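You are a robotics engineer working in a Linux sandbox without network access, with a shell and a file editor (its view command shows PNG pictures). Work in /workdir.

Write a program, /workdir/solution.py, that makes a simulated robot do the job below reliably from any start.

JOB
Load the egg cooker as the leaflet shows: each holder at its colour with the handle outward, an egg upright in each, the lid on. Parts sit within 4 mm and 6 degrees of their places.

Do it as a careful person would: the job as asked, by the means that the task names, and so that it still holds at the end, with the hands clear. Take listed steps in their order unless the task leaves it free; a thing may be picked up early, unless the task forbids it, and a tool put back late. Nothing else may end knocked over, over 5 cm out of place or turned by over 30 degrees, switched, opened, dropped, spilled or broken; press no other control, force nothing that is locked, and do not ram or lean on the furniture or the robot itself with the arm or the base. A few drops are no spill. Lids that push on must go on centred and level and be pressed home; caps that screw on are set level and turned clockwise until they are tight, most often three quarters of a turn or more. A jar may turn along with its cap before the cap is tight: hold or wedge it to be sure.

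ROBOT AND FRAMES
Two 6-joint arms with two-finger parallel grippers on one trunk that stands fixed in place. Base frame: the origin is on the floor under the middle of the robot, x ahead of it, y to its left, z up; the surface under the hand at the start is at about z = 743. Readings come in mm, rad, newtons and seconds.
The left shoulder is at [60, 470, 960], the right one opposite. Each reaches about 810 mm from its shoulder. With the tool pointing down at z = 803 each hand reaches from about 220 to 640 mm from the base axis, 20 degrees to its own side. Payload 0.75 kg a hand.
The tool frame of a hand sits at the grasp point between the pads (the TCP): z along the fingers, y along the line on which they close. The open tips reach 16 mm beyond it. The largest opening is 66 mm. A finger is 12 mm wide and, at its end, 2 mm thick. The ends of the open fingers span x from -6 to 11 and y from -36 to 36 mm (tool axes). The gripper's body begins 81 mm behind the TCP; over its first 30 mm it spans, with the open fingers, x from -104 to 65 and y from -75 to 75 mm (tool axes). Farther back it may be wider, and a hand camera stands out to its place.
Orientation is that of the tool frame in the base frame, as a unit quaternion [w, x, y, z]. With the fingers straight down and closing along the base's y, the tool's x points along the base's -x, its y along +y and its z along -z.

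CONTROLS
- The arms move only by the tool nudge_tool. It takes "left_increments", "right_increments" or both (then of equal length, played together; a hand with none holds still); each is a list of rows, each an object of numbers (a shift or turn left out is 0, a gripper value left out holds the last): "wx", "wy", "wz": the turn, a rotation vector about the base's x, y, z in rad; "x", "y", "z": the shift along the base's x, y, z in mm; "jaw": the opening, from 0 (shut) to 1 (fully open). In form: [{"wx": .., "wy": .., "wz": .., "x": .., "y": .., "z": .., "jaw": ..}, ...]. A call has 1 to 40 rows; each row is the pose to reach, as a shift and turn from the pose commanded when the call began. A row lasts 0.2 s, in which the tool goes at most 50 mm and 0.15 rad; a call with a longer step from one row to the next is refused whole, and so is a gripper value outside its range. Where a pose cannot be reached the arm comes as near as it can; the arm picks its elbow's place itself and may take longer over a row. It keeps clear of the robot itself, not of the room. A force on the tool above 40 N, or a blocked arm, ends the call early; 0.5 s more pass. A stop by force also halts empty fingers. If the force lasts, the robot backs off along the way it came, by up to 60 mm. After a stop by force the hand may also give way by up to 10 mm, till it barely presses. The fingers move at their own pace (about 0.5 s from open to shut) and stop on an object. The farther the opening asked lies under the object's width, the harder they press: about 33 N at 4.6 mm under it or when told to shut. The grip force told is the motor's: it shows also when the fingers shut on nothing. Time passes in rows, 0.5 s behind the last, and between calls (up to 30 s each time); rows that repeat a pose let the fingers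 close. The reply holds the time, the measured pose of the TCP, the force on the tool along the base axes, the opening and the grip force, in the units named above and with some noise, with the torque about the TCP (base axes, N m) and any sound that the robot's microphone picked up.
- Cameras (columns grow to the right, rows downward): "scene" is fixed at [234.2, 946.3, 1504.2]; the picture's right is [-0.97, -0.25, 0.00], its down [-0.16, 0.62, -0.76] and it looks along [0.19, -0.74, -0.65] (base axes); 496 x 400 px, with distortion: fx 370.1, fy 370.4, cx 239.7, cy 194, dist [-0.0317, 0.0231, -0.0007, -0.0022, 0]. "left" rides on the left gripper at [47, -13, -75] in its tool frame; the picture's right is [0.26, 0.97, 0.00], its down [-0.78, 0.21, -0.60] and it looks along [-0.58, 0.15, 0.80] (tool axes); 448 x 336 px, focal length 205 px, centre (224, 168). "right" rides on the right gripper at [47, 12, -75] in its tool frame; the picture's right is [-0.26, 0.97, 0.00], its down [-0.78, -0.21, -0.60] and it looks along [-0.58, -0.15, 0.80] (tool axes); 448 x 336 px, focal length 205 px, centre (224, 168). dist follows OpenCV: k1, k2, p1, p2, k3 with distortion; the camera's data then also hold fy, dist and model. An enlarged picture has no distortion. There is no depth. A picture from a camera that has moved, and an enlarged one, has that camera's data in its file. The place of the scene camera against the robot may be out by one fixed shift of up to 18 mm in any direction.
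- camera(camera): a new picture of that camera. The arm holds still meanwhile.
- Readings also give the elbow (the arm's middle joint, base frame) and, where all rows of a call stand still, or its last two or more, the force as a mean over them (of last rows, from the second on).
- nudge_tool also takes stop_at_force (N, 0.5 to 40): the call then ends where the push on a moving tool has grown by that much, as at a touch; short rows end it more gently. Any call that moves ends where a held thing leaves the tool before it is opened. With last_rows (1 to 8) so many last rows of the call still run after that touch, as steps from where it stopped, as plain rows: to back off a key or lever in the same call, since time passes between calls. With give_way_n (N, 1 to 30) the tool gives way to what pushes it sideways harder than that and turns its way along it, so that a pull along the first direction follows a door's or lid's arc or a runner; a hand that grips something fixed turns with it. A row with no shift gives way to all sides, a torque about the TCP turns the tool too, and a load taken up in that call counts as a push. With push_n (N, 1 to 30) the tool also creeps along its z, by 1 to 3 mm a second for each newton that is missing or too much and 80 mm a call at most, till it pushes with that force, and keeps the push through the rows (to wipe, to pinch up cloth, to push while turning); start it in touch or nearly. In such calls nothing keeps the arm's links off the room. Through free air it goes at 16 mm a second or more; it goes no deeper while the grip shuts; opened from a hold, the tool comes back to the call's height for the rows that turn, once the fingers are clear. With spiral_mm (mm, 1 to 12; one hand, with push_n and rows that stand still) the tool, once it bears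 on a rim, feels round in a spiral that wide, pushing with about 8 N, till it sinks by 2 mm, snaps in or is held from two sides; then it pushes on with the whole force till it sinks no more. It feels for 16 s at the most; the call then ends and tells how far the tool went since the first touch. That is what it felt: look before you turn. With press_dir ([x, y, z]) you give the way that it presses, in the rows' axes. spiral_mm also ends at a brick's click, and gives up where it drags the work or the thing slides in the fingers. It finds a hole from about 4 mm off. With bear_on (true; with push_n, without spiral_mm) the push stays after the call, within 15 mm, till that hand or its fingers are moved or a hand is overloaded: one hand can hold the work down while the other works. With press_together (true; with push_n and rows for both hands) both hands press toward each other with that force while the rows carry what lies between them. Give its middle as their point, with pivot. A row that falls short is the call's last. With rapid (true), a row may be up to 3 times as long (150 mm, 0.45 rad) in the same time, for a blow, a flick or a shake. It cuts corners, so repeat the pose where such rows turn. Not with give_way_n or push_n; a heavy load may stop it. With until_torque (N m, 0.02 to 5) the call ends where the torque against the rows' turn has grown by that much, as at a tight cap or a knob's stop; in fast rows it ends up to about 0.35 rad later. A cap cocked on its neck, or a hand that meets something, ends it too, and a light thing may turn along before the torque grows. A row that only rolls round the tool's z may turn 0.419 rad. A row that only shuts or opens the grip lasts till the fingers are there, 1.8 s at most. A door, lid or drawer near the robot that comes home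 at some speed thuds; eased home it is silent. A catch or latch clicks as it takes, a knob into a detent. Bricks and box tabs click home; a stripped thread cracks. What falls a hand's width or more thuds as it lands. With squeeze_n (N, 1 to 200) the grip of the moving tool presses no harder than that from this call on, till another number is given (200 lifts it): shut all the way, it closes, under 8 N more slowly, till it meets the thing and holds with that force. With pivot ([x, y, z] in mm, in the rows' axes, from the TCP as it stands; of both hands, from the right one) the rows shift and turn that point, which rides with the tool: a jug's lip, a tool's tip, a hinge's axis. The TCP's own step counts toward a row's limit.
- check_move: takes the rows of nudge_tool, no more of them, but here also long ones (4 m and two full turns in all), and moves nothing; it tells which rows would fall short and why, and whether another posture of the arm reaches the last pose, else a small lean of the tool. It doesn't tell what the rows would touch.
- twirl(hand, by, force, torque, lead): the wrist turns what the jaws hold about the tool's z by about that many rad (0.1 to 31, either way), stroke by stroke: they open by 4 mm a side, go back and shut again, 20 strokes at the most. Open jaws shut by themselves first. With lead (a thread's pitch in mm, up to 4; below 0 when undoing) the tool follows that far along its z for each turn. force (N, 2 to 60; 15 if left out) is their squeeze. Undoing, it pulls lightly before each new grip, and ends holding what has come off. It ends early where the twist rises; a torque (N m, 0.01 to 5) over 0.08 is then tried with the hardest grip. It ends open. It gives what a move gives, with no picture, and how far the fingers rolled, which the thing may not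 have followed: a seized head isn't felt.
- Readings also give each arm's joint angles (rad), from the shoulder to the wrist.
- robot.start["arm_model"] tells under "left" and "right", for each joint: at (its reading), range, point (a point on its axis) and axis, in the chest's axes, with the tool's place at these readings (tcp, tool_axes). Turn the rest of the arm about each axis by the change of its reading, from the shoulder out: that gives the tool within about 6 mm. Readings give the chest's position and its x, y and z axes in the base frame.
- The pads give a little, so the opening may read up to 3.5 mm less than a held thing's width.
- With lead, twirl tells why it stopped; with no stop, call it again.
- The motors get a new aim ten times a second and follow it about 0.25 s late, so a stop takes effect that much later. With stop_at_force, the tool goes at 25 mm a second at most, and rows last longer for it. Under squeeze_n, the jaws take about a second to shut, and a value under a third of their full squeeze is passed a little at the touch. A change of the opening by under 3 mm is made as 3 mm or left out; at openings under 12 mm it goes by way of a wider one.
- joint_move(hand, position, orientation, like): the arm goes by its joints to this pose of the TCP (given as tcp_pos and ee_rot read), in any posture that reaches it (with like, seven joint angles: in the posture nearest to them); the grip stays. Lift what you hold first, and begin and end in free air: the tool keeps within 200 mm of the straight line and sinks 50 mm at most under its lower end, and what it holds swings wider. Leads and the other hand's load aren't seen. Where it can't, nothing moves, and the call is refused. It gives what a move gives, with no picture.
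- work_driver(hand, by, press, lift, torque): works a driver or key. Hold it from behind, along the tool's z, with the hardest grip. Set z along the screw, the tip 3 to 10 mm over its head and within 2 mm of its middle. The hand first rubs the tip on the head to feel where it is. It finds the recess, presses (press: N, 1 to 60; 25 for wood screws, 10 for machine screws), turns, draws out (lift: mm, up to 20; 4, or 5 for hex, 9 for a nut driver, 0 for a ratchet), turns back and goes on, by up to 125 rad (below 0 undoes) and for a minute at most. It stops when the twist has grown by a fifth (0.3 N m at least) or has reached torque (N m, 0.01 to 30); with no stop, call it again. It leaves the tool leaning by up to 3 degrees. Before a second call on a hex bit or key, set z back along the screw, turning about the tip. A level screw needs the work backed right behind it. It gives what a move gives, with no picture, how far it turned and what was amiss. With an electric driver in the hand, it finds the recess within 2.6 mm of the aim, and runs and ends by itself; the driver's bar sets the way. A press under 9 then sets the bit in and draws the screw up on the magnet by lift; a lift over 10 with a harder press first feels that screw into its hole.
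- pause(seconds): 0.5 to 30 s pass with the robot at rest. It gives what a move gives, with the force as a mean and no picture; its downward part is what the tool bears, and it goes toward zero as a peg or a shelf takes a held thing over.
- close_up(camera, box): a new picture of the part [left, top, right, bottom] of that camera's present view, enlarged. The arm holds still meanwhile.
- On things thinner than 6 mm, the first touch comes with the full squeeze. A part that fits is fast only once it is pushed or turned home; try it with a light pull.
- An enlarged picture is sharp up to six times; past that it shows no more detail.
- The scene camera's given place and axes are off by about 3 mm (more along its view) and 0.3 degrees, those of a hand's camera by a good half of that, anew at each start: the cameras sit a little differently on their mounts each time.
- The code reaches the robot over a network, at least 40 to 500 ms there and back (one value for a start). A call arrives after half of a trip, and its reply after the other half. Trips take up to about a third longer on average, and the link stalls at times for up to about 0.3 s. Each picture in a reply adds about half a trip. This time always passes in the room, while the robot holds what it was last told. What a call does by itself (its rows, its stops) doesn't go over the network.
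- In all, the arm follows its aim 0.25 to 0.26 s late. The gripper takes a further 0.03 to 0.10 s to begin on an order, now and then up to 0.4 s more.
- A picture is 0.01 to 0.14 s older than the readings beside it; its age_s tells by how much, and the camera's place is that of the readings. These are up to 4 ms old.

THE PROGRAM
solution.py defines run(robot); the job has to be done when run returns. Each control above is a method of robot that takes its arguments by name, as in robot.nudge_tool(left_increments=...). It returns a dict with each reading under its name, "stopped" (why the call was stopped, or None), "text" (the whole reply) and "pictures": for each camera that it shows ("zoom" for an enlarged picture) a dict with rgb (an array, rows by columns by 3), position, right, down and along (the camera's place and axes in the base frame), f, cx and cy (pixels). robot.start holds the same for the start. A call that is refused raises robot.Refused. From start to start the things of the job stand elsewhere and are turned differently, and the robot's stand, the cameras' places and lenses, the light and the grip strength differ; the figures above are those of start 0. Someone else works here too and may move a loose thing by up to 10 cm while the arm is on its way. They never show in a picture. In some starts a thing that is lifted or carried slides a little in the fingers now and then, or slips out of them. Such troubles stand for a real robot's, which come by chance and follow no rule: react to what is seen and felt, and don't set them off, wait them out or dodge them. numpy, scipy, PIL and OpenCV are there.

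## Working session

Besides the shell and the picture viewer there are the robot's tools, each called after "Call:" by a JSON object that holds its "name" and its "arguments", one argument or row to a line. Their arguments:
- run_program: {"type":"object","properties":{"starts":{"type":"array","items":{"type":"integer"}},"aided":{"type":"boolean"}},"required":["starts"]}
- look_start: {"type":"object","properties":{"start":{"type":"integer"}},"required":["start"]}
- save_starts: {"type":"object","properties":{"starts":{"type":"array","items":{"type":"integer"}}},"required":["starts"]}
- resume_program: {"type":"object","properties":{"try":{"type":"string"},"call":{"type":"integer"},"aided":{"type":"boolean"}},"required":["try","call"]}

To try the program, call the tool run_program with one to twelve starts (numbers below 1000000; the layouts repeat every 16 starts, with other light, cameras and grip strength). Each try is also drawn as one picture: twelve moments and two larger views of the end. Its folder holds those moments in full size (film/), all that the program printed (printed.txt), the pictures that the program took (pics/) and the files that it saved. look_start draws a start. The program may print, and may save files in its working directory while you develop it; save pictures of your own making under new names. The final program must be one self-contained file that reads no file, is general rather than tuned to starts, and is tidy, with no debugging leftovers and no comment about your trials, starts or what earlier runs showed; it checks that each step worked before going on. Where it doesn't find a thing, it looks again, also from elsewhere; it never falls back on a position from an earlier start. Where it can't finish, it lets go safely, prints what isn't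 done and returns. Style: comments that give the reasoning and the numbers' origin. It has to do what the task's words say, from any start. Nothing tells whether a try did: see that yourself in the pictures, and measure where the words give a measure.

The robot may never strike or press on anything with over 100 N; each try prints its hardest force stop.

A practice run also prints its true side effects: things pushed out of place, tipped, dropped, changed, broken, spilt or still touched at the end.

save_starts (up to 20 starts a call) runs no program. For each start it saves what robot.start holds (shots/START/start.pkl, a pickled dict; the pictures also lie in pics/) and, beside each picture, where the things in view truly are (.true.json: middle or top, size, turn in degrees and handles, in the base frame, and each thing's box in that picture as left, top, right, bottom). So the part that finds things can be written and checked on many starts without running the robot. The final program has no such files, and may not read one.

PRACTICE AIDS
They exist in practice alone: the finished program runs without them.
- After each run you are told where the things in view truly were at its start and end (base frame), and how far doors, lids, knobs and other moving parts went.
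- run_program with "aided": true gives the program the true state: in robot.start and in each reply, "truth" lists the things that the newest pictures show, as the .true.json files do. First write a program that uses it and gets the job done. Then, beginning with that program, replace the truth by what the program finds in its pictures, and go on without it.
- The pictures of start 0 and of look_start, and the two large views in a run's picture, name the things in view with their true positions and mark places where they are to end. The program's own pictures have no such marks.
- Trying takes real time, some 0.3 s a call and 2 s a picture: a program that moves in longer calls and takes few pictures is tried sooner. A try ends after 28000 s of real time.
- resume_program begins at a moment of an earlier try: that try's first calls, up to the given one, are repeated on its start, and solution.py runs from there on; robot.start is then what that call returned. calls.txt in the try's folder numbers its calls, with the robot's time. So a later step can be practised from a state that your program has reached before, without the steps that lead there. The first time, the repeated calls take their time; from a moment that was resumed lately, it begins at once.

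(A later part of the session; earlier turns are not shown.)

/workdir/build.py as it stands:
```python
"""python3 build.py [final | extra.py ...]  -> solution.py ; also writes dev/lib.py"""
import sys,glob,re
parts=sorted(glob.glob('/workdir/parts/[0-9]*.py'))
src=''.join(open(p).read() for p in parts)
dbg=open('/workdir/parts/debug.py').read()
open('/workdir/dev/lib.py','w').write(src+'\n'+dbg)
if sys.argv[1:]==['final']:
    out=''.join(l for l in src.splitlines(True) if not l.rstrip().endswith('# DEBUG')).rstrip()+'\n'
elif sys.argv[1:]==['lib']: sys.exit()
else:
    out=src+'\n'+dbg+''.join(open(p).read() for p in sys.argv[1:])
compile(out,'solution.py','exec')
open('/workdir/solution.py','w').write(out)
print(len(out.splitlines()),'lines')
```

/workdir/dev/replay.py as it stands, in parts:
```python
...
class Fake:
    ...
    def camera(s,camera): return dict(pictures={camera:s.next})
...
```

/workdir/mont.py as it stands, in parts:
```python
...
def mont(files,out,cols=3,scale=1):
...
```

View /workdir/v/m.jpg

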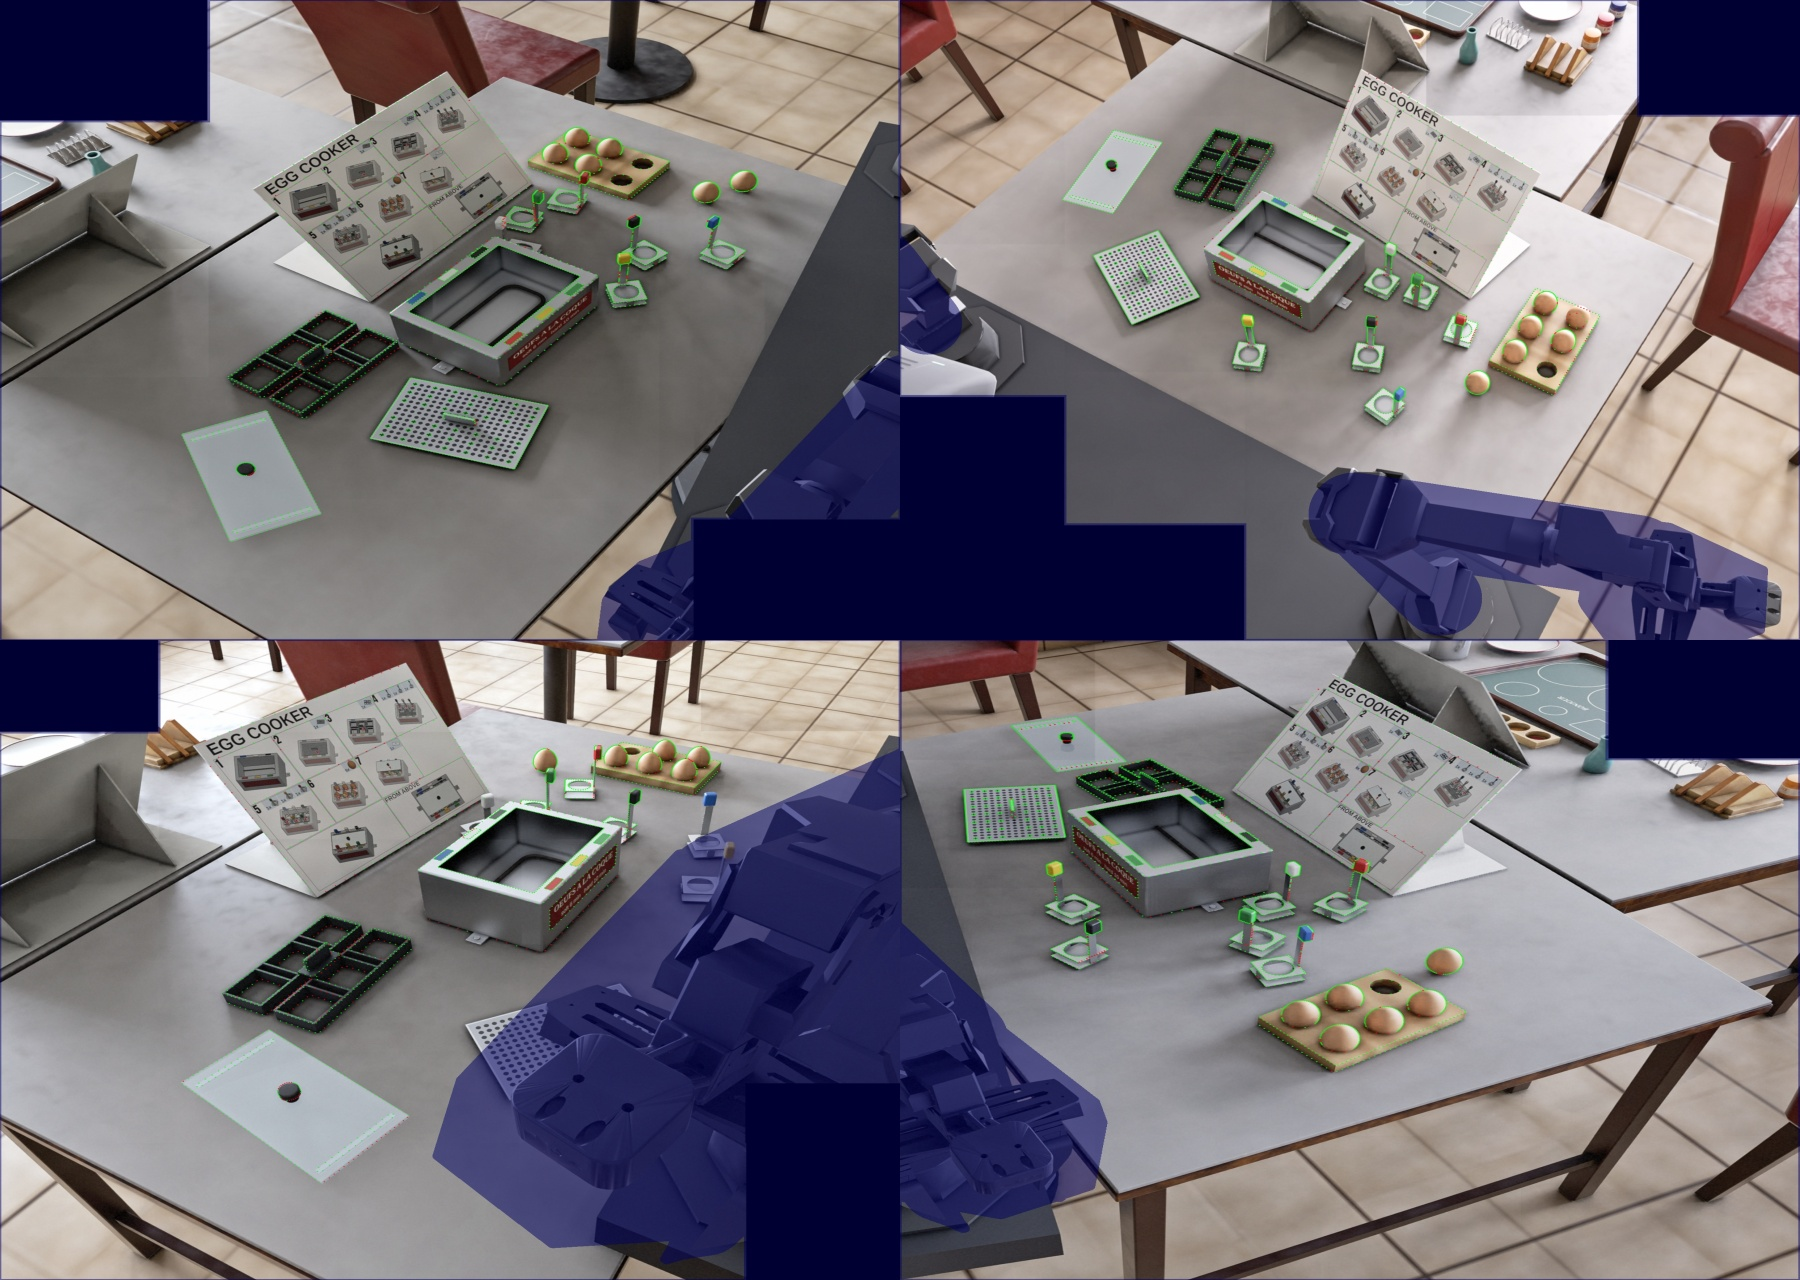

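```bash
cd /workdir && n=$(grep -n TROUBLE runs/027_start3/log.txt | head -1 | cut -d: -f1); head -n $((n+260)) runs/027_start3/log.txt | tail -n 285 | grep -v "fit#" | cut -c1-190 | grep -vE "hover|down|saved" | head -90
```

```text
[1447] in hand True 41.7 [ 0.5  0.5 -1.5  0.4 -1.   0.1] est [318.4   1.1 779.8] tilt 0.1 truth [([314.0, 2.0, 778.0], 1, -71.0)]
[1452] before release est [319.1  -0.4 769.6] tilt 0.3 truth [([315.0, 0.0, 767.0], 1, -72.0)]
[1461] left True [-1.5 -1.1  0.1 -0.7  0.4  0. ] est [318.5  -1.1 768.4] tilt 0.8 truth [([314.0, -1.0, 767.0], 1, -72.0)]
[1461] plan egg take [0. 0.] leave [3.5 inf] -> left 5.1 goal lean/roll [-23.4  12. ] w 43 tips [-1.2 -0.6 27.2] 1
[1493] at grasp [ 0.1  0.2 -0.1  0.   0.4 -0.2]
[1497] closed 41.9 [ 0.4  0.4  0.2 -0.2  0.5 -0.3] est [318.4  -1.3 768.5] tilt 1.0 truth [([314.0, -2.0, 767.0], 2, -72.0)]
[1502] in hand True 41.8 [ 2.7 -0.1 -1.9 -0.7 -2.1 -0.7] 
[1502] put costs 0.5255091350425539
[1506] in hand True 41.8 [ 3.5 -0.4 -3.6 -8.4  1.  -7.9] est [534.4 153.3 943.5] tilt 8.3 truth [([530.0, 147.0, 945.0], 5, -48.0)]
[1506] TROUBLE the left arm cannot reach that pose
[1511] in hand True 41.8 [  2.9  -0.9  -3.5  -9.2   1.6 -16.5] est [534.1 152.6 948. ] tilt 9.7 truth [([529.0, 146.0, 949.0], 5, -48.0)]
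[1511] put costs 0.008705731153422266
[1516] in hand True 41.8 [  2.8  -1.1  -2.3  -2.8  -2.1 -18.4] est [313.7  -3.9 946.4] tilt 7.2 truth [([310.0, -5.0, 946.0], 11, -70.0)]
[1523] in hand True 41.8 [  2.4  -1.3  -1.6  -2.7  -1.2 -17.5] est [320.5   0.8 776.9] tilt 1.4 truth [([316.0, 0.0, 775.0], 6, -69.0)]
[1528] before release est [320.7   0.8 768.9] tilt 0.1 truth [([316.0, -1.0, 769.0], 5, -69.0)]
[1537] left False [0.6 0.8 0.  0.  0.  0. ] est [320.6   0.8 768.4] tilt 0.0 truth []
[1554] forget egg [320.6   0.8 739.6]
[1554] TROUBLE the egg did not stay where it was put
[1572] found egg [397.2   5.3 759.3] 97
[1625] no way [inf inf] [inf inf]
[1625] TROUBLE no hand can bring the egg to its place
[1686] plan egg take [inf 0.3] leave [ 1. inf] -> right 4.8 [275. -15.] lean/roll [6. 0.] w 43 tips [-0.5  0.  19.5] 6
[1726] at grasp [-0.1 -0.3  0.4 -0.1 -0.1 -0.1]
[1730] closed 41.5 [ 0.  -0.3  0.9 -0.1 -0.  -0. ] est [ 666.7 -437.7  774.8] tilt 0.0 truth [([659.0, -439.0, 773.0], 0, -78.0)]
[1735] in hand True 41.5 [-0.4  0.1  0.7  0.6  0.3  0. ] 
[1735] put costs 0.0005319021489159659
[1753] in hand True 41.5 [-0.4  0.1  0.3  0.8 -0.3  0. ] est [274.4 -15.2 945.4] tilt 0.8 truth [([270.0, -14.0, 943.0], 1, -77.0)]
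[1759] in hand True 41.5 [-0.4  0.1  0.3  0.7  0.   0. ] est [274.7 -14.9 778.3] tilt 0.3 truth [([270.0, -14.0, 776.0], 1, -77.0)]
[1764] before release est [275.  -14.8 769.3] tilt 0.1 truth [([270.0, -14.0, 767.0], 0, -77.0)]
[1772] left True [-0.2 -0.4  0.1 -0.3 -0.3 -0. ] est [274.8 -15.4 768.5] tilt 0.5 truth [([270.0, -15.0, 767.0], 1, -77.0)]
[1772] plan egg take [0. 0.] leave [ 1. inf] -> left 2.0 goal lean/roll [-0.  0.] w 43 tips [-0.   0.  27.5] 1
[1810] at grasp [-0.1  0.2  0.1 -0.1  0.1  0. ]
[1814] closed 41.5 [ 0.3  0.   0.1 -0.   0.2 -0. ] est [275.2 -14.8 768.8] tilt 0.5 truth [([270.0, -15.0, 767.0], 1, -77.0)]
[1819] in hand True 41.5 [ 0.4  0.2  0.3  0.3 -0.6 -0. ] 
[1819] put costs 0.0007678612146405993
[1823] in hand True 41.5 [ 1.2 -2.1 -0.8 -3.2 -2.9  1.3] est [470.4  79.9 946.1] tilt 3.9 truth [([467.0, 80.0, 944.0], 1, -79.0)]
[1823] TROUBLE the left arm cannot reach that pose
[1830] in hand True 41.5 [ 1.2 -1.1 -0.3 -2.3 -2.3 -0.8] est [469.7  81.6 946.1] tilt 2.3 truth [([465.0, 81.0, 944.0], 1, -79.0)]
[1830] put costs 0.0012860795739492784
[1835] in hand True 41.5 [ 1.2 -0.6 -0.3 -1.3 -1.9 -0.6] est [273.2  13.9 945.3] tilt 1.2 truth [([269.0, 14.0, 943.0], 2, -76.0)]
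[1842] in hand True 41.5 [ 0.7 -0.7 -0.2 -1.4 -1.4 -1.1] est [273.5  14.7 777.9] tilt 0.6 truth [([269.0, 15.0, 776.0], 2, -77.0)]
[1846] before release est [274.1  16.8 768.7] tilt 0.7 truth [([269.0, 17.0, 767.0], 2, -76.0)]
[1854] left True [-0.7  1.7  0.1  0.2  0.5 -0. ] est [274.3  16.6 768.6] tilt 0.6 truth [([269.0, 17.0, 767.0], 2, -76.0)]
[1954] plan egg take [inf 0.7] leave [5.2 inf] -> right 10.3 [ 290. -105.] lean/roll [-24.   0.] w 43 tips [ 2.   0.  19.9] 6
[1998] at grasp [ 0.5 -0.1 -0.5 -0.   0.1  0.2]
[2002] closed 41.6 [ 1.1 -0.5 -0.5  0.1  0.3  0.2] est [ 717.7 -359.7  775.1] tilt 0.0 truth [([710.0, -361.0, 773.0], 1, -78.0)]
[2007] in hand True 41.6 [ 1.8  0.1  0.3  0.2 -0.2  0.2] 
[2007] put costs 0.0009787985243409404
[2014] in hand True 41.6 [1.2 0.1 0.6 0.2 0.7 0.1] est [ 289.1 -103.5  946.5] tilt 1.1 truth [([284.0, -103.0, 944.0], 1, -79.0)]
[2020] in hand True 41.6 [1.1 0.2 0.6 0.1 1.1 0.1] est [ 290.6 -104.5  779.6] tilt 0.7 truth [([286.0, -104.0, 778.0], 1, -79.0)]
[2028] before release est [ 288.9 -103.6  770. ] tilt 0.3 truth [([283.0, -104.0, 767.0], 2, -79.0)]
[2037] left True [-1.7  0.2 -0.  -0.3  0.   0. ] est [ 288.3 -104.8  768.5] tilt 0.3 truth [([283.0, -105.0, 767.0], 2, -79.0)]
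[2037] plan egg take [0. 0.] leave [5.6 inf] -> left 7.0 goal lean/roll [-0. 12.] w 43 tips [-0.  -0.6 27.4] 1
[2080] at grasp [ 0.2 -0.  -1.6 -0.   0.1  0.1]
[2085] closed 42.1 [-0.1 -0.7  0.3 -0.   0.1  0. ] est [ 288.3 -104.7  768.6] tilt 1.1 truth [([284.0, -104.0, 767.0], 3, -79.0)]
[2090] in hand True 42.1 [ 0.5 -0.5  0.9 -1.2  0.2  0.1] 
[2090] put costs 4.644080420928974
[2102] in hand True 42.1 [ 0.2 -0.4 -0.  -1.7  0.1  0.1] est [477.6 131.6 943. ] tilt 0.6 truth [([473.0, 130.0, 941.0], 1, 159.0)]
[2107] in hand True 42.1 [ 3.6 -4.9  5.1 -6.9  2.   0.1] est [466.9 125.8 835. ] tilt 5.8 truth [([466.0, 127.0, 829.0], 1, 159.0)]
[2134] press 2.5 [-2.7  0.9  4.6 -0.2  0.4  0. ] [-1.5, -1.3, 11.9]
[2134] before release est [471.7 126.4 820.2] tilt 0.6 truth [([471.0, 127.0, 814.0], 5, 159.0)]
[2143] left True [-2.2 -2.   1.9  0.4 -0.3  0. ] est [474.6 127.3 817.5] tilt 0.4 truth [([471.0, 126.0, 814.0], 4, 160.0)]
[2143] misfit the egg for the red mark 0.88 [-2.2 -2.   1.9  0.4 -0.3  0. ]
[2174] review the holder for the black mark 0.4 [ 0.7 -1.1  0.9  0.  -0.   0.6]
[2174] review the holder for the white mark 0.24 [ 0.4 -0.5  0.7  0.1  0.1 -0.6]
[2174] review the holder for the white mark 17.6 [70.4 -0.5  0.7  0.1  0.1 -0.6]
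[2174] review the holder for the green mark 0.15 [-0.1 -0.3  0.5 -0.2 -0.1  0.1]
[2174] review the holder for the yellow mark 0.24 [-0.4 -0.8  0.5 -0.1 -0.  -0.1]
[2174] review the holder for the red mark 0.29 [-0.9 -0.6  0.5 -0.1 -0.1  1.1]
[2174] review the egg for the black mark 0.68 [-0.1 -0.3  1.4  4.   0.5 -0. ]
[2174] review the egg for the white mark 0.28 [ 0.1  0.2  1.1  0.7 -0.3  0. ]
[2174] review the egg for the white mark 0.28 [ 0.1  0.2  1.1  0.7 -0.3  0. ]
[2174] review the egg for the green mark inf None
[2174] review the egg for the yellow mark inf None
[2174] review the egg for the red mark 0.83 [-2.  -2.   1.8  0.8 -0.7  0. ]
[2174] plan white holder take [0.4 inf] leave [4.9 inf] -> left 7.8 goal lean/roll [-36.   0.] w 18 tips [ 0.  30.2 96.4] 1
[2186] at grasp [ 0.6 -0.8  0.4  0.2  0.2  0.1]
[2189] closed 17.1 [-0.1 -1.5 -1.2  0.4  0.4 -0.1] 
      send left t=2191.6 rows=16 tcp=[580.7  70.7 961.6] F=[-7.0, 7.6, -2.0] w=0.0 g=22.8 ['stopped in row 7 (left hand): the held thing left the tool; the commanded pose is now the measured
[2192] TROUBLE the left arm did not finish its move: stopped in row 7 (left hand): the held thing left the tool; the commanded pose is now the measured one
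[2340] no way [inf 0.7] [inf inf]
[2340] TROUBLE no hand can bring the egg to its place
[2490] plan egg take [0. 0.] leave [1.1 inf] -> left 2.0 goal lean/roll [-0. -6.] w 43 tips [ 0.  -0.1 23.5] 1
[2514] at grasp [-0.7 -0.4  0.2 -0.1  0.1  0.2]
[2518] closed 41.8 [ 0.   0.   0.7 -0.1  0.2  0.1] est [274.2  16.7 768.7] tilt 1.9 truth [([269.0, 17.0, 767.0], 2, -76.0)]
[2523] in hand True 41.8 [ 0.5  0.4  1.1  0.1 -0.8  0.2] 
[2523] put costs 1.402496163573209
[2527] in hand True 41.8 [ 1.4 -1.3  0.2 -2.5 -2.9  1.7] est [481.3  71.  945.3] tilt 3.3 truth [([477.0, 70.0, 943.0], 0, -77.0)]
[2533] in hand False 41.7 [ 1.3 -1.3  0.2 -2.5 -3.   1.7] est [482.9  61.1 829.3] tilt 0.4 truth [([478.0, 60.0, 828.0], 3, -78.0)]
[2540] press 2.5 [-0.8  1.1  0.6  0.1  0.2  0. ] [3.9, -4.2, 9.5]
```

```bash
cd /workdir && n=$(grep -n TROUBLE runs/027_start5/log.txt | head -1 | cut -d: -f1); head -n $((n+14)) runs/027_start5/log.txt | tail -n 28 | cut -c1-250; grep -E "no way" runs/027_start5/log.txt | head -2
```

```text
[687] left True [-0.4  0.2 -0.   0.  -0.   0.3] est [563.4 216.8 842.4] tilt 0.0 truth [([558.0, 214.0, 843.0], 0, -92.0)]
saved 8 t = 687.4
[687] misfit the holder for the blue mark 0.1 [-0.4  0.2 -0.   0.  -0.   0.2]
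[728] review the holder for the black mark 0.3 [ 1.  -0.7  0.2  0.1 -0.  -0.1]
[728] review the holder for the white mark 0.45 [ 1.4 -1.1  0.5  0.  -0.  -0.7]
[728] review the holder for the blue mark 0.33 [-1.1  0.7  0.2  0.  -0.   0.3]
[728] plan green holder take [inf 0.7] leave [0.  0.4] -> right 3.8 [290.  30.] lean/roll [-36.   0.] w 18 tips [ 0.  30.2 96.4] 2
   fit#128 right green holder: q=0.98 hits=47 step=[-0.2  0.2 -0.7] [ 0.  0. -0.] s=0
   fit#129 right green holder: q=0.94 hits=79 step=[0.2 0.7 0.8] [0. 0. 0.] s=4
   fit#130 right green holder: q=0.95 hits=79 step=[-0.6  0.5 -0.1] [-0.  -0.1 -0. ] s=3
[754] at grasp [-0.9 -0.2 -1.2 -0.  -0.1 -0. ]
[756] closed 16.9 [-4.1 -0.7 -5.5 -0.   0.1 -0.5] 
      send right t=758.8 rows=18 tcp=[621.9 -93.5 943.5] F=[-6.6, -3.4, -1.8] w=0.0 g=25.9 ['stopped in row 9 (right hand): the held thing left the tool; the commanded pose is now the measured one']
[759] TROUBLE the right arm did not finish its move: stopped in row 9 (right hand): the held thing left the tool; the commanded pose is now the measured one
[762] forget green holder [ 617.8 -117.2  831.1]
   fit#131 scene holder: q=0.81 hits=70 step=[-0.2 -0.1 -0.9] [ 1.  -0.  -0.4] s=0
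[770] found green holder [685.  -14.3 770.6] 83
[820] plan yellow holder take [0. 0.] leave [0.  3.4] -> left 0.2 goal lean/roll [-18.   0.] w 12 tips [-0.6 29.  96.1] 1
   fit#132 left yellow holder: q=0.93 hits=125 step=[ 0.8 -0.3  0.4] [-0.1  0.  -0.1] s=3
   fit#133 left yellow holder: q=0.87 hits=121 step=[ 0.1 -0.4  0.2] [-0.1  0.  -0.1] s=2
   fit#134 left yellow holder: q=0.85 hits=118 step=[ 0.1 -0.6  0.3] [-0.2  0.  -0.3] s=1
   fit#135 left yellow holder: q=0.84 hits=118 step=[ 0.7 -0.2 -0.4] [-0.   0.1 -0. ] s=6
   fit#136 left yellow holder: q=0.86 hits=121 step=[ 1.  -0.3 -0.3] [-0.  -0.  -0.2] s=0
[850] at grasp [ 0.9 -0.6  1.4 -0.   0.4 -0.2]
[853] closed 10.9 [-0.9  0.1 -1.8 -0.2  0.3 -0.1] 
   fit#137 left yellow holder: q=0.89 hits=101 step=[-1.  -1.7  0.4] [-0.8  0.4  0.1] s=1
[857] in hand True 10.9 [-1.3 -1.4 -1.4 -0.7  0.7 -0.1] 
[857] put costs 0.0054946466580426965
[1088] no way [inf inf] [0.  0.4]
[1247] no way [inf inf] [0.  0.5]
```

```bash
cd /workdir && grep -h -B8 "left the tool" runs/022_start4/log.txt runs/023_start4/log.txt 2>/dev/null | grep -v fit# | cut -c1-200; echo; for d in runs/02[1-7]_start*; do [ -f $d/log.txt ] && grep -hE "closed" $d/log.txt | awk -v d=$d '{w=int($3+0.5); c[w]++} END {printf "%s:", d; for (k in c) printf " %s×%d", k, c[k]; print ""}'; done; grep -h closed runs/026_start2/log.txt runs/027_start[35]/log.txt | grep -v truth | cut -c1-60 | head -60 | paste - - ; grep -nE " 75[3-9]\.| 760\." runs/027_start5/calls.txt
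```

```text
[711] left True [-0.4  0.9  1.1  0.2 -0.5 -0.4] est [545.6 181.8 837. ] tilt 0.7 truth [([550.0, 182.0, 842.0], 0, -80.0)]
saved 5 t = 710.9
[711] plan green holder take [0.6 0.3] leave [0.1 0.4] -> right 3.2 [290.   15.  738.6] tilt 10 w 18.0 up in tool [ -9.7   0.  -56.5]
[732] at grasp [ 0.   0.8 -1.  -0.1  0.1 -0.2]
[735] closed 17.1 [ 1.8  0.1 -0.1 -0.   0.6 -0.1] 
      send right t=737.3 rows=18 tcp=[535.4 -94.2 896.2] F=[2.6, 1.2, 0.5] w=0.0 g=15.0 ['stopped in row 5 (right hand): the held thing left the tool; the commanded pose is now the measured one']
[737] TROUBLE the right arm stopped: stopped in row 5 (right hand): the held thing left the tool; the commanded pose is now the measured one
--
[753] found green holder [ 524.8 -101.2  795.6] 0
[753] plan green holder take [0.6 0.3] leave [0.1 0.4] -> right 3.2 [290.   15.  738.6] tilt 10 w 18.0 up in tool [ -9.7   0.  -56.5]
[796] at grasp [ 0.1  0.1 -1.1  0.1  0.2  0.1]
[799] closed 17.1 [-0.9  0.2 -1.9  0.1 -0.   0.1] 
      send right t=801.2 rows=18 tcp=[544.4 -87.3 902.7] F=[-6.7, -4.6, -1.8] w=0.0 g=15.7 ['stopped in row 5 (right hand): the held thing left the tool; the commanded pose is now the measured one']
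[801] TROUBLE the right arm stopped: stopped in row 5 (right hand): the held thing left the tool; the commanded pose is now the measured one

runs/022_start0: 3×1 4×1 11×2
runs/022_start2: 4×1
runs/022_start3: 3×1 4×1 11×9 17×1 41×1 42×5
runs/022_start4: 4×2 11×9 17×4 21×1 41×6 42×5 43×1
runs/022_start5: 3×1
runs/022_start6: 3×1 4×1 11×2
runs/022_start7: 44×1
runs/022_start8: 4×1 11×7 17×1 21×1 41×3 42×8 43×3
runs/026_start2: 4×1 11×9 17×10 21×1 40×1 41×1 42×10 43×1
runs/027_start0:
runs/027_start10:
runs/027_start11:
runs/027_start15:
runs/027_start3: 0×4 3×3 4×5 11×8 17×3 41×1 42×11
runs/027_start5: 3×3 11×10 17×4
runs/027_start6: 4×1
runs/027_start9: 4×1
[164] closed 3.5 [-0.7 -0.2  1.2  0.2 -0.2  0.3] 	[239] closed 43.4 [ 1.6  0.2 -0.3  0.1  0.9 -0.3] 
[326] closed 10.9 [ 0.  -0.8  1.5  0.1  0.  -0. ] 	[378] closed 17.0 [ 0.6  0.5 -0.2  0.1  0.3  0.1] 
[444] closed 10.9 [ 0.2  1.2 -1.3  0.1  0.  -0.1] 	[499] closed 17.0 [ 1.3 -0.7  0.2 -0.   0.3 -0.1] 
[553] closed 10.9 [ 0.5  0.3 -0.  -0.2  0.2 -0.2] 	[612] closed 17.0 [ 1.3  0.   0.2  0.   0.2 -0.1] 
[696] closed 17.0 [-1.2  1.7 -0.1  0.   0.  -0.2] 	[714] closed 17.0 [ 1.   0.1 -0.1  0.1  0.1  0. ] 
[770] closed 17.0 [ 0.2  0.4 -0.3 -0.2  0.5  0. ] 	[825] closed 17.0 [ 0.4  0.5 -0.6 -0.3  0.4 -0. ] 
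[860] closed 11.0 [ 4.1  0.8  2.5 -0.2  0.5  0.1] 	[936] closed 10.9 [ 1.2 -0.3  0.6 -0.3  0.1  0.1] 
[984] closed 11.0 [ 0.8  0.8  2.3 -0.1  0.2  0. ] 	[1034] closed 11.0 [ 0.2  0.9  0.  -0.3  0.1 -0.1] 
[1110] closed 11.0 [ 0.4 -0.9 -1.2  0.3 -0.1  0.1] 	[1168] closed 17.0 [-0.3 -1.5 -1.6 -0.2 -0.8  0.6] 
[1283] closed 17.0 [ 0.7 -0.3 -0.  -0.3  0.3  0.1] 	[1307] closed 17.0 [-0.8  0.4  0.5  0.  -0.2  0. ] 
[1353] closed 10.9 [ 0.7  1.5 -0.2 -0.3  0.3  0.1] 	[2247] closed 20.5 [ 4.3  2.3 -2.6 -0.6  0.3 -0.3] 
[185] closed 3.5 [ 0.5 -0.6 -0.   0.2  0.1  0.2] 	[296] closed 3.3 [-0.5 -0.4 -0.3  0.1  0.3  0.1] 
[410] closed 10.9 [ 1.2 -0.5 -0.8  0.1  0.1  0. ] 	[481] closed 10.9 [-0.8  0.7 -0.3 -0.1 -0.3  0.4] 
[547] closed 10.9 [ 1.   0.2 -2.2 -0.   0.3 -0. ] 	[616] closed 10.9 [ 1.   0.2 -1.1 -0.1  0.2 -0.1] 
[686] closed 10.9 [ 0.1 -0.1 -0.2  0.1  0.  -0. ] 	[752] closed 16.9 [ 0.5 -0.1  0.  -0.   0.3  0.1] 
[848] closed 11.0 [ 0.2 -1.4 -0.6  0.4  0.1 -0.2] 	[894] closed 17.1 [ 0.8  1.4  0.9 -0.4  0.1 -0.4] 
[958] closed 10.9 [ 0.2 -0.4 -1.   0.2  0.2 -0.1] 	[1022] closed 10.9 [0.5 0.1 0.2 0.  0.1 0.2] 
[2189] closed 17.1 [-0.1 -1.5 -1.2  0.4  0.4 -0.1] 	[2634] closed 0.0 [ 2.6  0.2  2.5 -0.1  0.4  0.1] 
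[2902] closed 0.0 [-0.1 -0.3 -1.1  0.1  0.2  0.3] 	[3164] closed 3.9 [ 0.2 -0.2 -0.2  0.1  0.   0. ] 
[3292] closed 0.0 [ 0.2 -0.6 -1.4  0.   0.4  0.3] 	[3562] closed 4.0 [-0.5  0.4 -0.7 -0.1  0.1  0.2] 
[3695] closed 3.0 [ 1.4 -0.5  0.2  0.2  0.3 -0. ] 	[3970] closed 3.6 [-0.2 -0.5  0.4  0.2  0.2  0.1] 
[4104] closed 2.5 [-0.1  0.2 -0.1 -0.2  0.1  0.5] 	[4374] closed 3.9 [ 0.1  0.2 -0.6 -0.1 -0.1  0.5] 
[4502] closed 0.0 [ 1.8  1.5  0.1 -0.   0.4 -0.4] 	[186] closed 3.4 [-0.4 -0.8  0.8  0.1  0.1 -0.3] 
[283] closed 3.3 [ 0.4  0.6 -0.8 -0.  -0.1 -0.1] 	[331] closed 3.3 [ 0.5  0.9  0.1 -0.2  0.2  0.5] 
[432] closed 16.9 [ 0.3 -0.1  0.  -0.   0.2 -0.1] 	[490] closed 16.9 [-5.2  2.4  3.2 -0.1 -0.1 -0.3] 
[549] closed 16.9 [ 1.3 -0.2 -0.9  0.1  0.1  0.2] 	[607] closed 10.9 [ 0.4  0.1 -0.2  0.3 -0.  -0.2] 
[660] closed 10.9 [ 1.   0.8 -0.7 -0.2  0.4 -0. ] 	[756] closed 16.9 [-4.1 -0.7 -5.5 -0.   0.1 -0.5] 
[853] closed 10.9 [-0.9  0.1 -1.8 -0.2  0.3 -0.1] 	[914] closed 10.9 [-0.2 -0.   0.8 -0.   0.1  0.1] 
[973] closed 10.9 [ 0.6 -3.7  1.5  0.9  0.5 -0. ] 	[1163] closed 10.9 [ 2.5 -0.9  2.2  0.6  0.9  0.1] 
[1332] closed 10.9 [ 2.8 -0.5  3.7  0.2  0.6  0.1] 	[1465] closed 10.9 [ 2.4 -1.2  1.9  0.7  1.  -0.1] 
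424:424 753.8 s nudge_tool
425:425 754.6 s nudge_tool
426:426 756.0 s nudge_tool
427:427 758.8 s nudge_tool
428:428 759.6 s joint_move
429:429 760.5 s nudge_tool
```

```bash
cd /workdir && awk '/^\[1497\] closed/,/^\[1528\] before/' runs/027_start3/log.txt | cut -c1-150; awk '/^\[1819\] in hand/,/^\[1823\] TROUBLE/' runs/027_start3/log.txt | cut -c1-150;  awk '/^\[2102\] in hand/,/^\[2134\] press/' runs/027_start3/log.txt | cut -c1-150; cat mont.py
```

```text
[1497] closed 41.9 [ 0.4  0.4  0.2 -0.2  0.5 -0.3] est [318.4  -1.3 768.5] tilt 1.0 truth [([314.0, -2.0, 767.0], 2, -72.0)]
   fit#261 left egg: q=0.84 hits=38 step=[ 3.   0.3 -3.7] [-0.6 -1.7 -0.3] s=11
   fit#262 left egg: q=0.93 hits=41 step=[ 4.4 -0.6 -3.5] [-2.  -5.2  0.4] s=2
[1502] in hand True 41.8 [ 2.7 -0.1 -1.9 -0.7 -2.1 -0.7] 
[1502] put costs 0.5255091350425539
   fit#263 left egg: q=0.69 hits=31 step=[ 1.6  0.1 -1.1] [-0.2 -0.6 -0.1] s=2
   fit#264 left egg: q=0.84 hits=38 step=[ 3.  -1.7 -3.6] [-7.2  0.5 -1.4] s=4
   fit#265 scene egg: q=0.79 hits=22 step=[1.2 3.2 0.6] [ 1.2 -2.1 -3.4] s=7
   fit#266 scene egg: q=1.00 hits=27 step=[-1.9  1.5  1.7] [-0.7  3.  -5.5] s=1
[1506] in hand True 41.8 [ 3.5 -0.4 -3.6 -8.4  1.  -7.9] est [534.4 153.3 943.5] tilt 8.3 truth [([530.0, 147.0, 945.0], 5, -48.0)]
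[1506] TROUBLE the left arm cannot reach that pose
   fit#267 left egg: q=0.80 hits=35 step=[ 1.9 -1.1 -1.9] [ 0.3 -1.3 -3. ] s=7
   fit#268 left egg: q=0.82 hits=37 step=[ 1.5 -1.3 -2.8] [-1.6  1.3  0.3] s=1
   fit#269 scene egg: q=0.79 hits=22 step=[ 3.1  7.4 -2.4] [ 0.9 -1.3  0.9] s=4
   fit#270 scene egg: q=1.00 hits=28 step=[-0.7  2.6  0. ] [-1.2  2.4 -5.4] s=1
[1511] in hand True 41.8 [  2.9  -0.9  -3.5  -9.2   1.6 -16.5] est [534.1 152.6 948. ] tilt 9.7 truth [([529.0, 146.0, 949.0], 5, -48.0)]
[1511] put costs 0.008705731153422266
   fit#271 left egg: q=0.82 hits=36 step=[ 0.7  0.  -0.1] [ 6.4 -2.2 -3. ] s=4
   fit#272 left egg: q=0.82 hits=36 step=[ 0.4  0.  -0.6] [ 5.2 -0.8 -0.5] s=1
   fit#273 scene egg: q=0.88 hits=23 step=[-0.7  0.3  1.5] [ 0.4 -0.4  0.8] s=6
[1516] in hand True 41.8 [  2.8  -1.1  -2.3  -2.8  -2.1 -18.4] est [313.7  -3.9 946.4] tilt 7.2 truth [([310.0, -5.0, 946.0], 11, -70.0)]
   fit#274 left egg: q=0.89 hits=39 step=[ 0.  -0.2  0.4] [-0.1  1.   0.8] s=2
   fit#275 scene egg: q=1.00 hits=24 step=[-0.9  0.4 -0.2] [-0.   0.1  0.1] s=2
[1523] in hand True 41.8 [  2.4  -1.3  -1.6  -2.7  -1.2 -17.5] est [320.5   0.8 776.9] tilt 1.4 truth [([316.0, 0.0, 775.0], 6, -69.0)]
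[1527] hover [ 0.4  0.1  5.3 -0.2  0.2  0. ]
[1527] hover [ 0.4  0.1  5.3 -0.2  0.2  0. ]
[1528] down 1.5 [0.7 0.8 0.6 0.  0.1 0. ] [-1.5, 3.8, 1.2]
[1528] before release est [320.7   0.8 768.9] tilt 0.1 truth [([316.0, -1.0, 769.0], 5, -69.0)]
[1819] in hand True 41.5 [ 0.4  0.2  0.3  0.3 -0.6 -0. ] 
[1819] put costs 0.0007678612146405993
   fit#296 left egg: q=0.95 hits=42 step=[ 0.1 -0.1  0.2] [-0.3 -0.4  0. ] s=0
   fit#297 scene egg: q=0.81 hits=34 step=[-0.4 -1.6 -0. ] [-0.2  0.3  0. ] s=2
   fit#298 scene egg: q=1.00 hits=43 step=[ 0.6 -1.5 -1.7] [-3.2 -1.9  1.3] s=1
[1823] in hand True 41.5 [ 1.2 -2.1 -0.8 -3.2 -2.9  1.3] est [470.4  79.9 946.1] tilt 3.9 truth [([467.0, 80.0, 944.0], 1, -79.0)]
[1823] TROUBLE the left arm cannot reach that pose
[2102] in hand True 42.1 [ 0.2 -0.4 -0.  -1.7  0.1  0.1] est [477.6 131.6 943. ] tilt 0.6 truth [([473.0, 130.0, 941.0], 1, 159.0)]
   fit#323 left egg: q=0.77 hits=23 step=[0.3 0.1 0.7] [-0.1 -0.   0. ] s=1
   fit#324 left egg: q=0.89 hits=31 step=[ 3.6 -4.7  5.3] [-5.2  1.9  0.1] s=4
   fit#325 scene egg: q=0.00 hits=0 step=[-0.  0.  0.] [ 0.  0. -0.] s=0
   fit#326 scene egg: q=1.00 hits=10 step=[ 0.1  3.6 -2.2] [ 0.4 -0.3 -0.2] s=1
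[2107] in hand True 42.1 [ 3.6 -4.9  5.1 -6.9  2.   0.1] est [466.9 125.8 835. ] tilt 5.8 truth [([466.0, 127.0, 829.0], 1, 159.0)]
[2114] hover [-0.2  0.6 11.4  0.2 -0.1 -0. ]
[2132] hover [-2.5  1.6  4.5  0.3  0.2 -0. ]
[2133] down 0 [-2.5  1.6  3.9  0.1  0.3  0. ] [-0.4, -3.0, 12.3]
[2134] press 2.5 [-2.7  0.9  4.6 -0.2  0.4  0. ] [-1.5, -1.3, 11.9]
import sys,cv2,numpy as np
def mont(files,out,cols=3,scale=1):
    ims=[cv2.imread(f) if isinstance(f,str) else f for f in files]
    h=max(i.shape[0] for i in ims); w=max(i.shape[1] for i in ims)
    rows=(len(ims)+cols-1)//cols
    M=np.zeros((rows*h,cols*w,3),np.uint8)
    for k,i in enumerate(ims):
        M[k//cols*h:k//cols*h+i.shape[0],k%cols*w:k%cols*w+i.shape[1]]=i
        if isinstance(files[k],str): cv2.putText(M,files[k].split('/')[-1][:-4],(k%cols*w+3,k//cols*h+12),0,.4,(0,255,255),1)
    if scale!=1: M=cv2.resize(M,None,fx=scale,fy=scale,interpolation=cv2.INTER_AREA if scale<1 else cv2.INTER_CUBIC)
    cv2.imwrite(out,M)
if __name__=='__main__':
    mont(sys.argv[4:],sys.argv[1],int(sys.argv[2]),float(sys.argv[3]))
```

```bash
cd /workdir && cat > /tmp/t.py <<'EOF'
def run(robot):
    robot.camera(camera='right')
    for k in range(7):
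        r=robot.nudge_tool(right_increments=[dict(z=8),dict(z=16)])
        print(k,r['time'],r['right_tcp_pos'],r['right_width'],r['right_finger_force'],r['right_wrist_force'],r['stopped'])
        robot.camera(camera='right')
EOF
python3 build.py /tmp/t.py
```

```text
2053 lines
```

Call:
{"name": "resume_program", "arguments": {
  "try": "027_start5",
  "call": 426
}}

```text
start 5: the program ran to its end; ended at 765 s after 15 calls; force stops 0; side effects: none; picture: runs/028_start5/film.png
truly, at the start (base frame, mm): element guard middle [394.0, 415.0, 761.0], turned 84.0 degrees; holder grid middle [784.0, 405.0, 770.0], turned 21.0 degrees; red egg holder middle [563.0, -200.0, 801.0], turned 80.0 degrees; brown egg middle [369.0, -207.0, 772.0], turned -80.0 degrees; yellow egg holder middle [385.0, -75.0, 801.0], turned 104.0 degrees; brown egg middle [444.0, -275.0, 772.0], turned 35.0 degrees; green egg holder middle [616.0, -109.0, 801.0], turned -19.0 degrees; brown egg middle [627.0, -308.0, 778.0], turned -75.0 degrees; blue egg holder middle [459.0, -187.0, 801.0], turned 5.0 degrees; brown egg middle [644.0, -372.0, 778.0], turned -75.0 degrees; white egg holder middle [616.0, -24.0, 801.0], turned 88.0 degrees; brown egg middle [690.0, -291.0, 778.0], turned -75.0 degrees; black egg holder middle [350.0, 42.0, 801.0], turned -58.0 degrees; brown egg middle [708.0, -354.0, 778.0], turned -75.0 degrees; cooker lid middle [676.0, 653.0, 760.0], turned -5.0 degrees
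truly, at the end (base frame, mm): element guard middle [513.0, 145.0, 791.0], turned 89.0 degrees; holder grid middle [511.0, 145.0, 812.0], turned -92.0 degrees; red egg holder middle [563.0, -200.0, 801.0], turned 80.0 degrees; brown egg middle [369.0, -207.0, 772.0], turned -80.0 degrees; yellow egg holder middle [385.0, -75.0, 801.0], turned 104.0 degrees; brown egg middle [444.0, -275.0, 772.0], turned 35.0 degrees; green egg holder middle [672.0, -7.0, 770.0], turned -56.0 degrees; brown egg middle [627.0, -308.0, 778.0], turned -75.0 degrees; blue egg holder middle [558.0, 214.0, 843.0], turned -92.0 degrees; brown egg middle [644.0, -372.0, 778.0], turned -75.0 degrees; white egg holder middle [554.0, 142.0, 843.0], turned -92.0 degrees; brown egg middle [690.0, -291.0, 778.0], turned -75.0 degrees; black egg holder middle [553.0, 73.0, 843.0], turned -91.0 degrees; brown egg middle [708.0, -354.0, 778.0], turned -75.0 degrees; cooker lid middle [676.0, 653.0, 760.0], turned -5.0 degrees; leaflet middle [838.0, -1.0, 876.0], turned -85.0 degrees
0 757.4 [621.6, -91.0, 865.9] 16.9 32.7 [7.5, 3.7, -2.7] None
1 758.6 [619.8, -91.5, 871.7] 16.9 33.5 [0.1, -0.1, -3.3] None
2 759.9 [623.4, -89.6, 901.9] 16.9 33.2 [-5.7, -3.3, -0.4] None
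3 761.8 [622.9, -89.5, 924.6] 0.0 26.1 [4.9, 1.7, 1.5] stopped in row 2 (right hand): the held thing left the tool; the commanded pose is now the measured one
4 763.0 [621.8, -90.1, 943.5] 0.0 26.2 [-5.1, -2.1, -0.1] None
5 764.0 [622.1, -89.9, 944.8] 0.0 25.2 [1.0, 0.6, -0.1] None
6 765.0 [621.4, -90.2, 942.6] 0.0 25.9 [3.8, 2.5, -0.3] None
```

```bash
cd /workdir && ls runs/028_start5/pics/*.png | head -20; python3 mont.py v/m.jpg 4 1 $(ls runs/028_start5/pics/*right.png | tail -8)
```

```text
runs/028_start5/pics/471_right.png
runs/028_start5/pics/473_right.png
runs/028_start5/pics/475_right.png
runs/028_start5/pics/477_right.png
runs/028_start5/pics/479_right.png
runs/028_start5/pics/481_right.png
runs/028_start5/pics/483_right.png
runs/028_start5/pics/485_right.png
```

View /workdir/v/m.jpg

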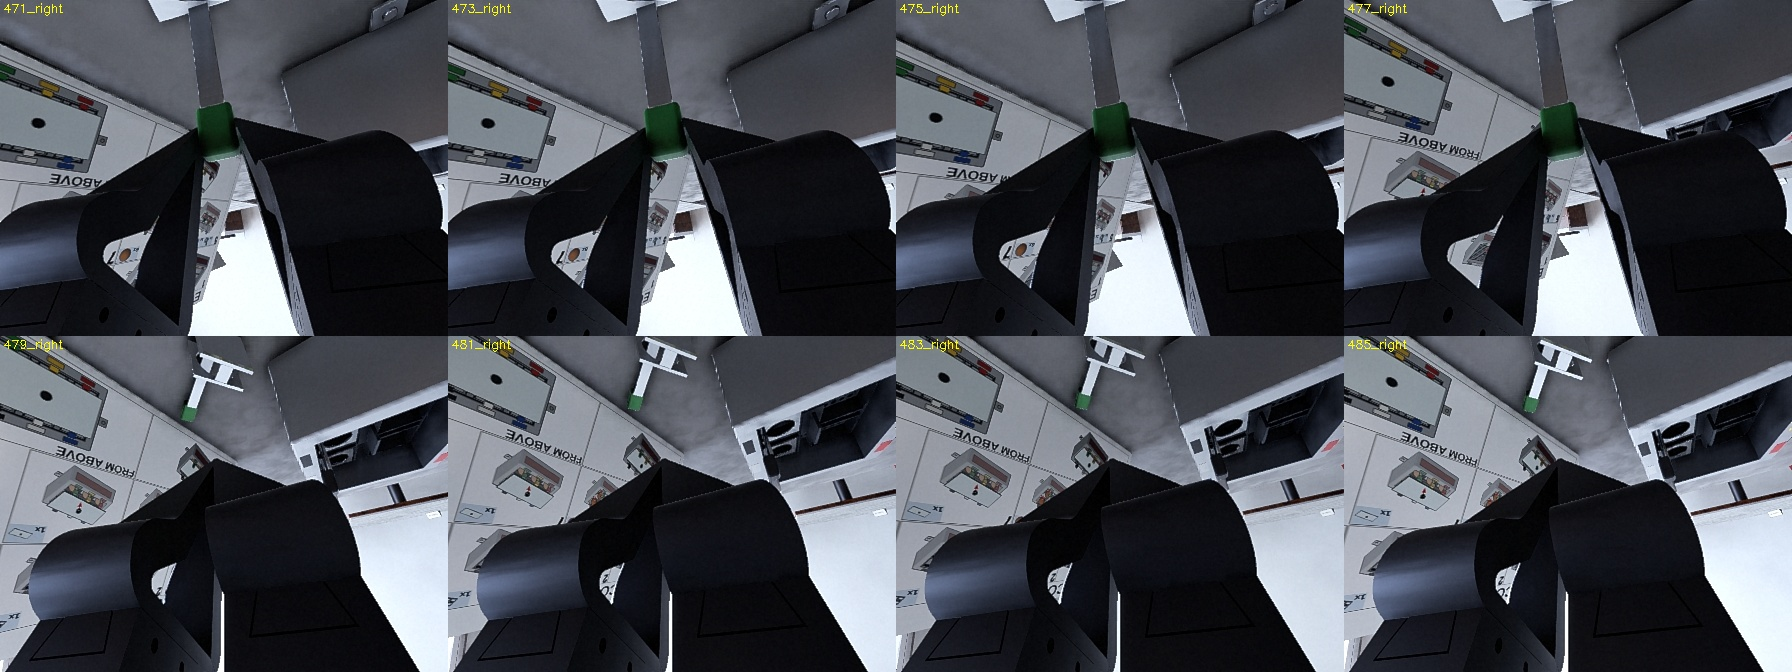

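```bash
cd /workdir && python3 - <<'EOF'
import cv2,numpy as np
from mont import mont
ims=[]
for n in (261,262,263,264,265,266,296,297,298,323,324,274):
    i=cv2.imread(f'runs/027_start3/fit{n:03d}.jpg')
    if i.shape[1]>800: i=i[60:560,200:700]
    i=cv2.resize(i,(420,420));cv2.putText(i,str(n),(5,20),0,.7,(0,255,255),2);ims.append(i)
mont(ims,'v/m.jpg',4)
EOF
```

```text
(no output)
```

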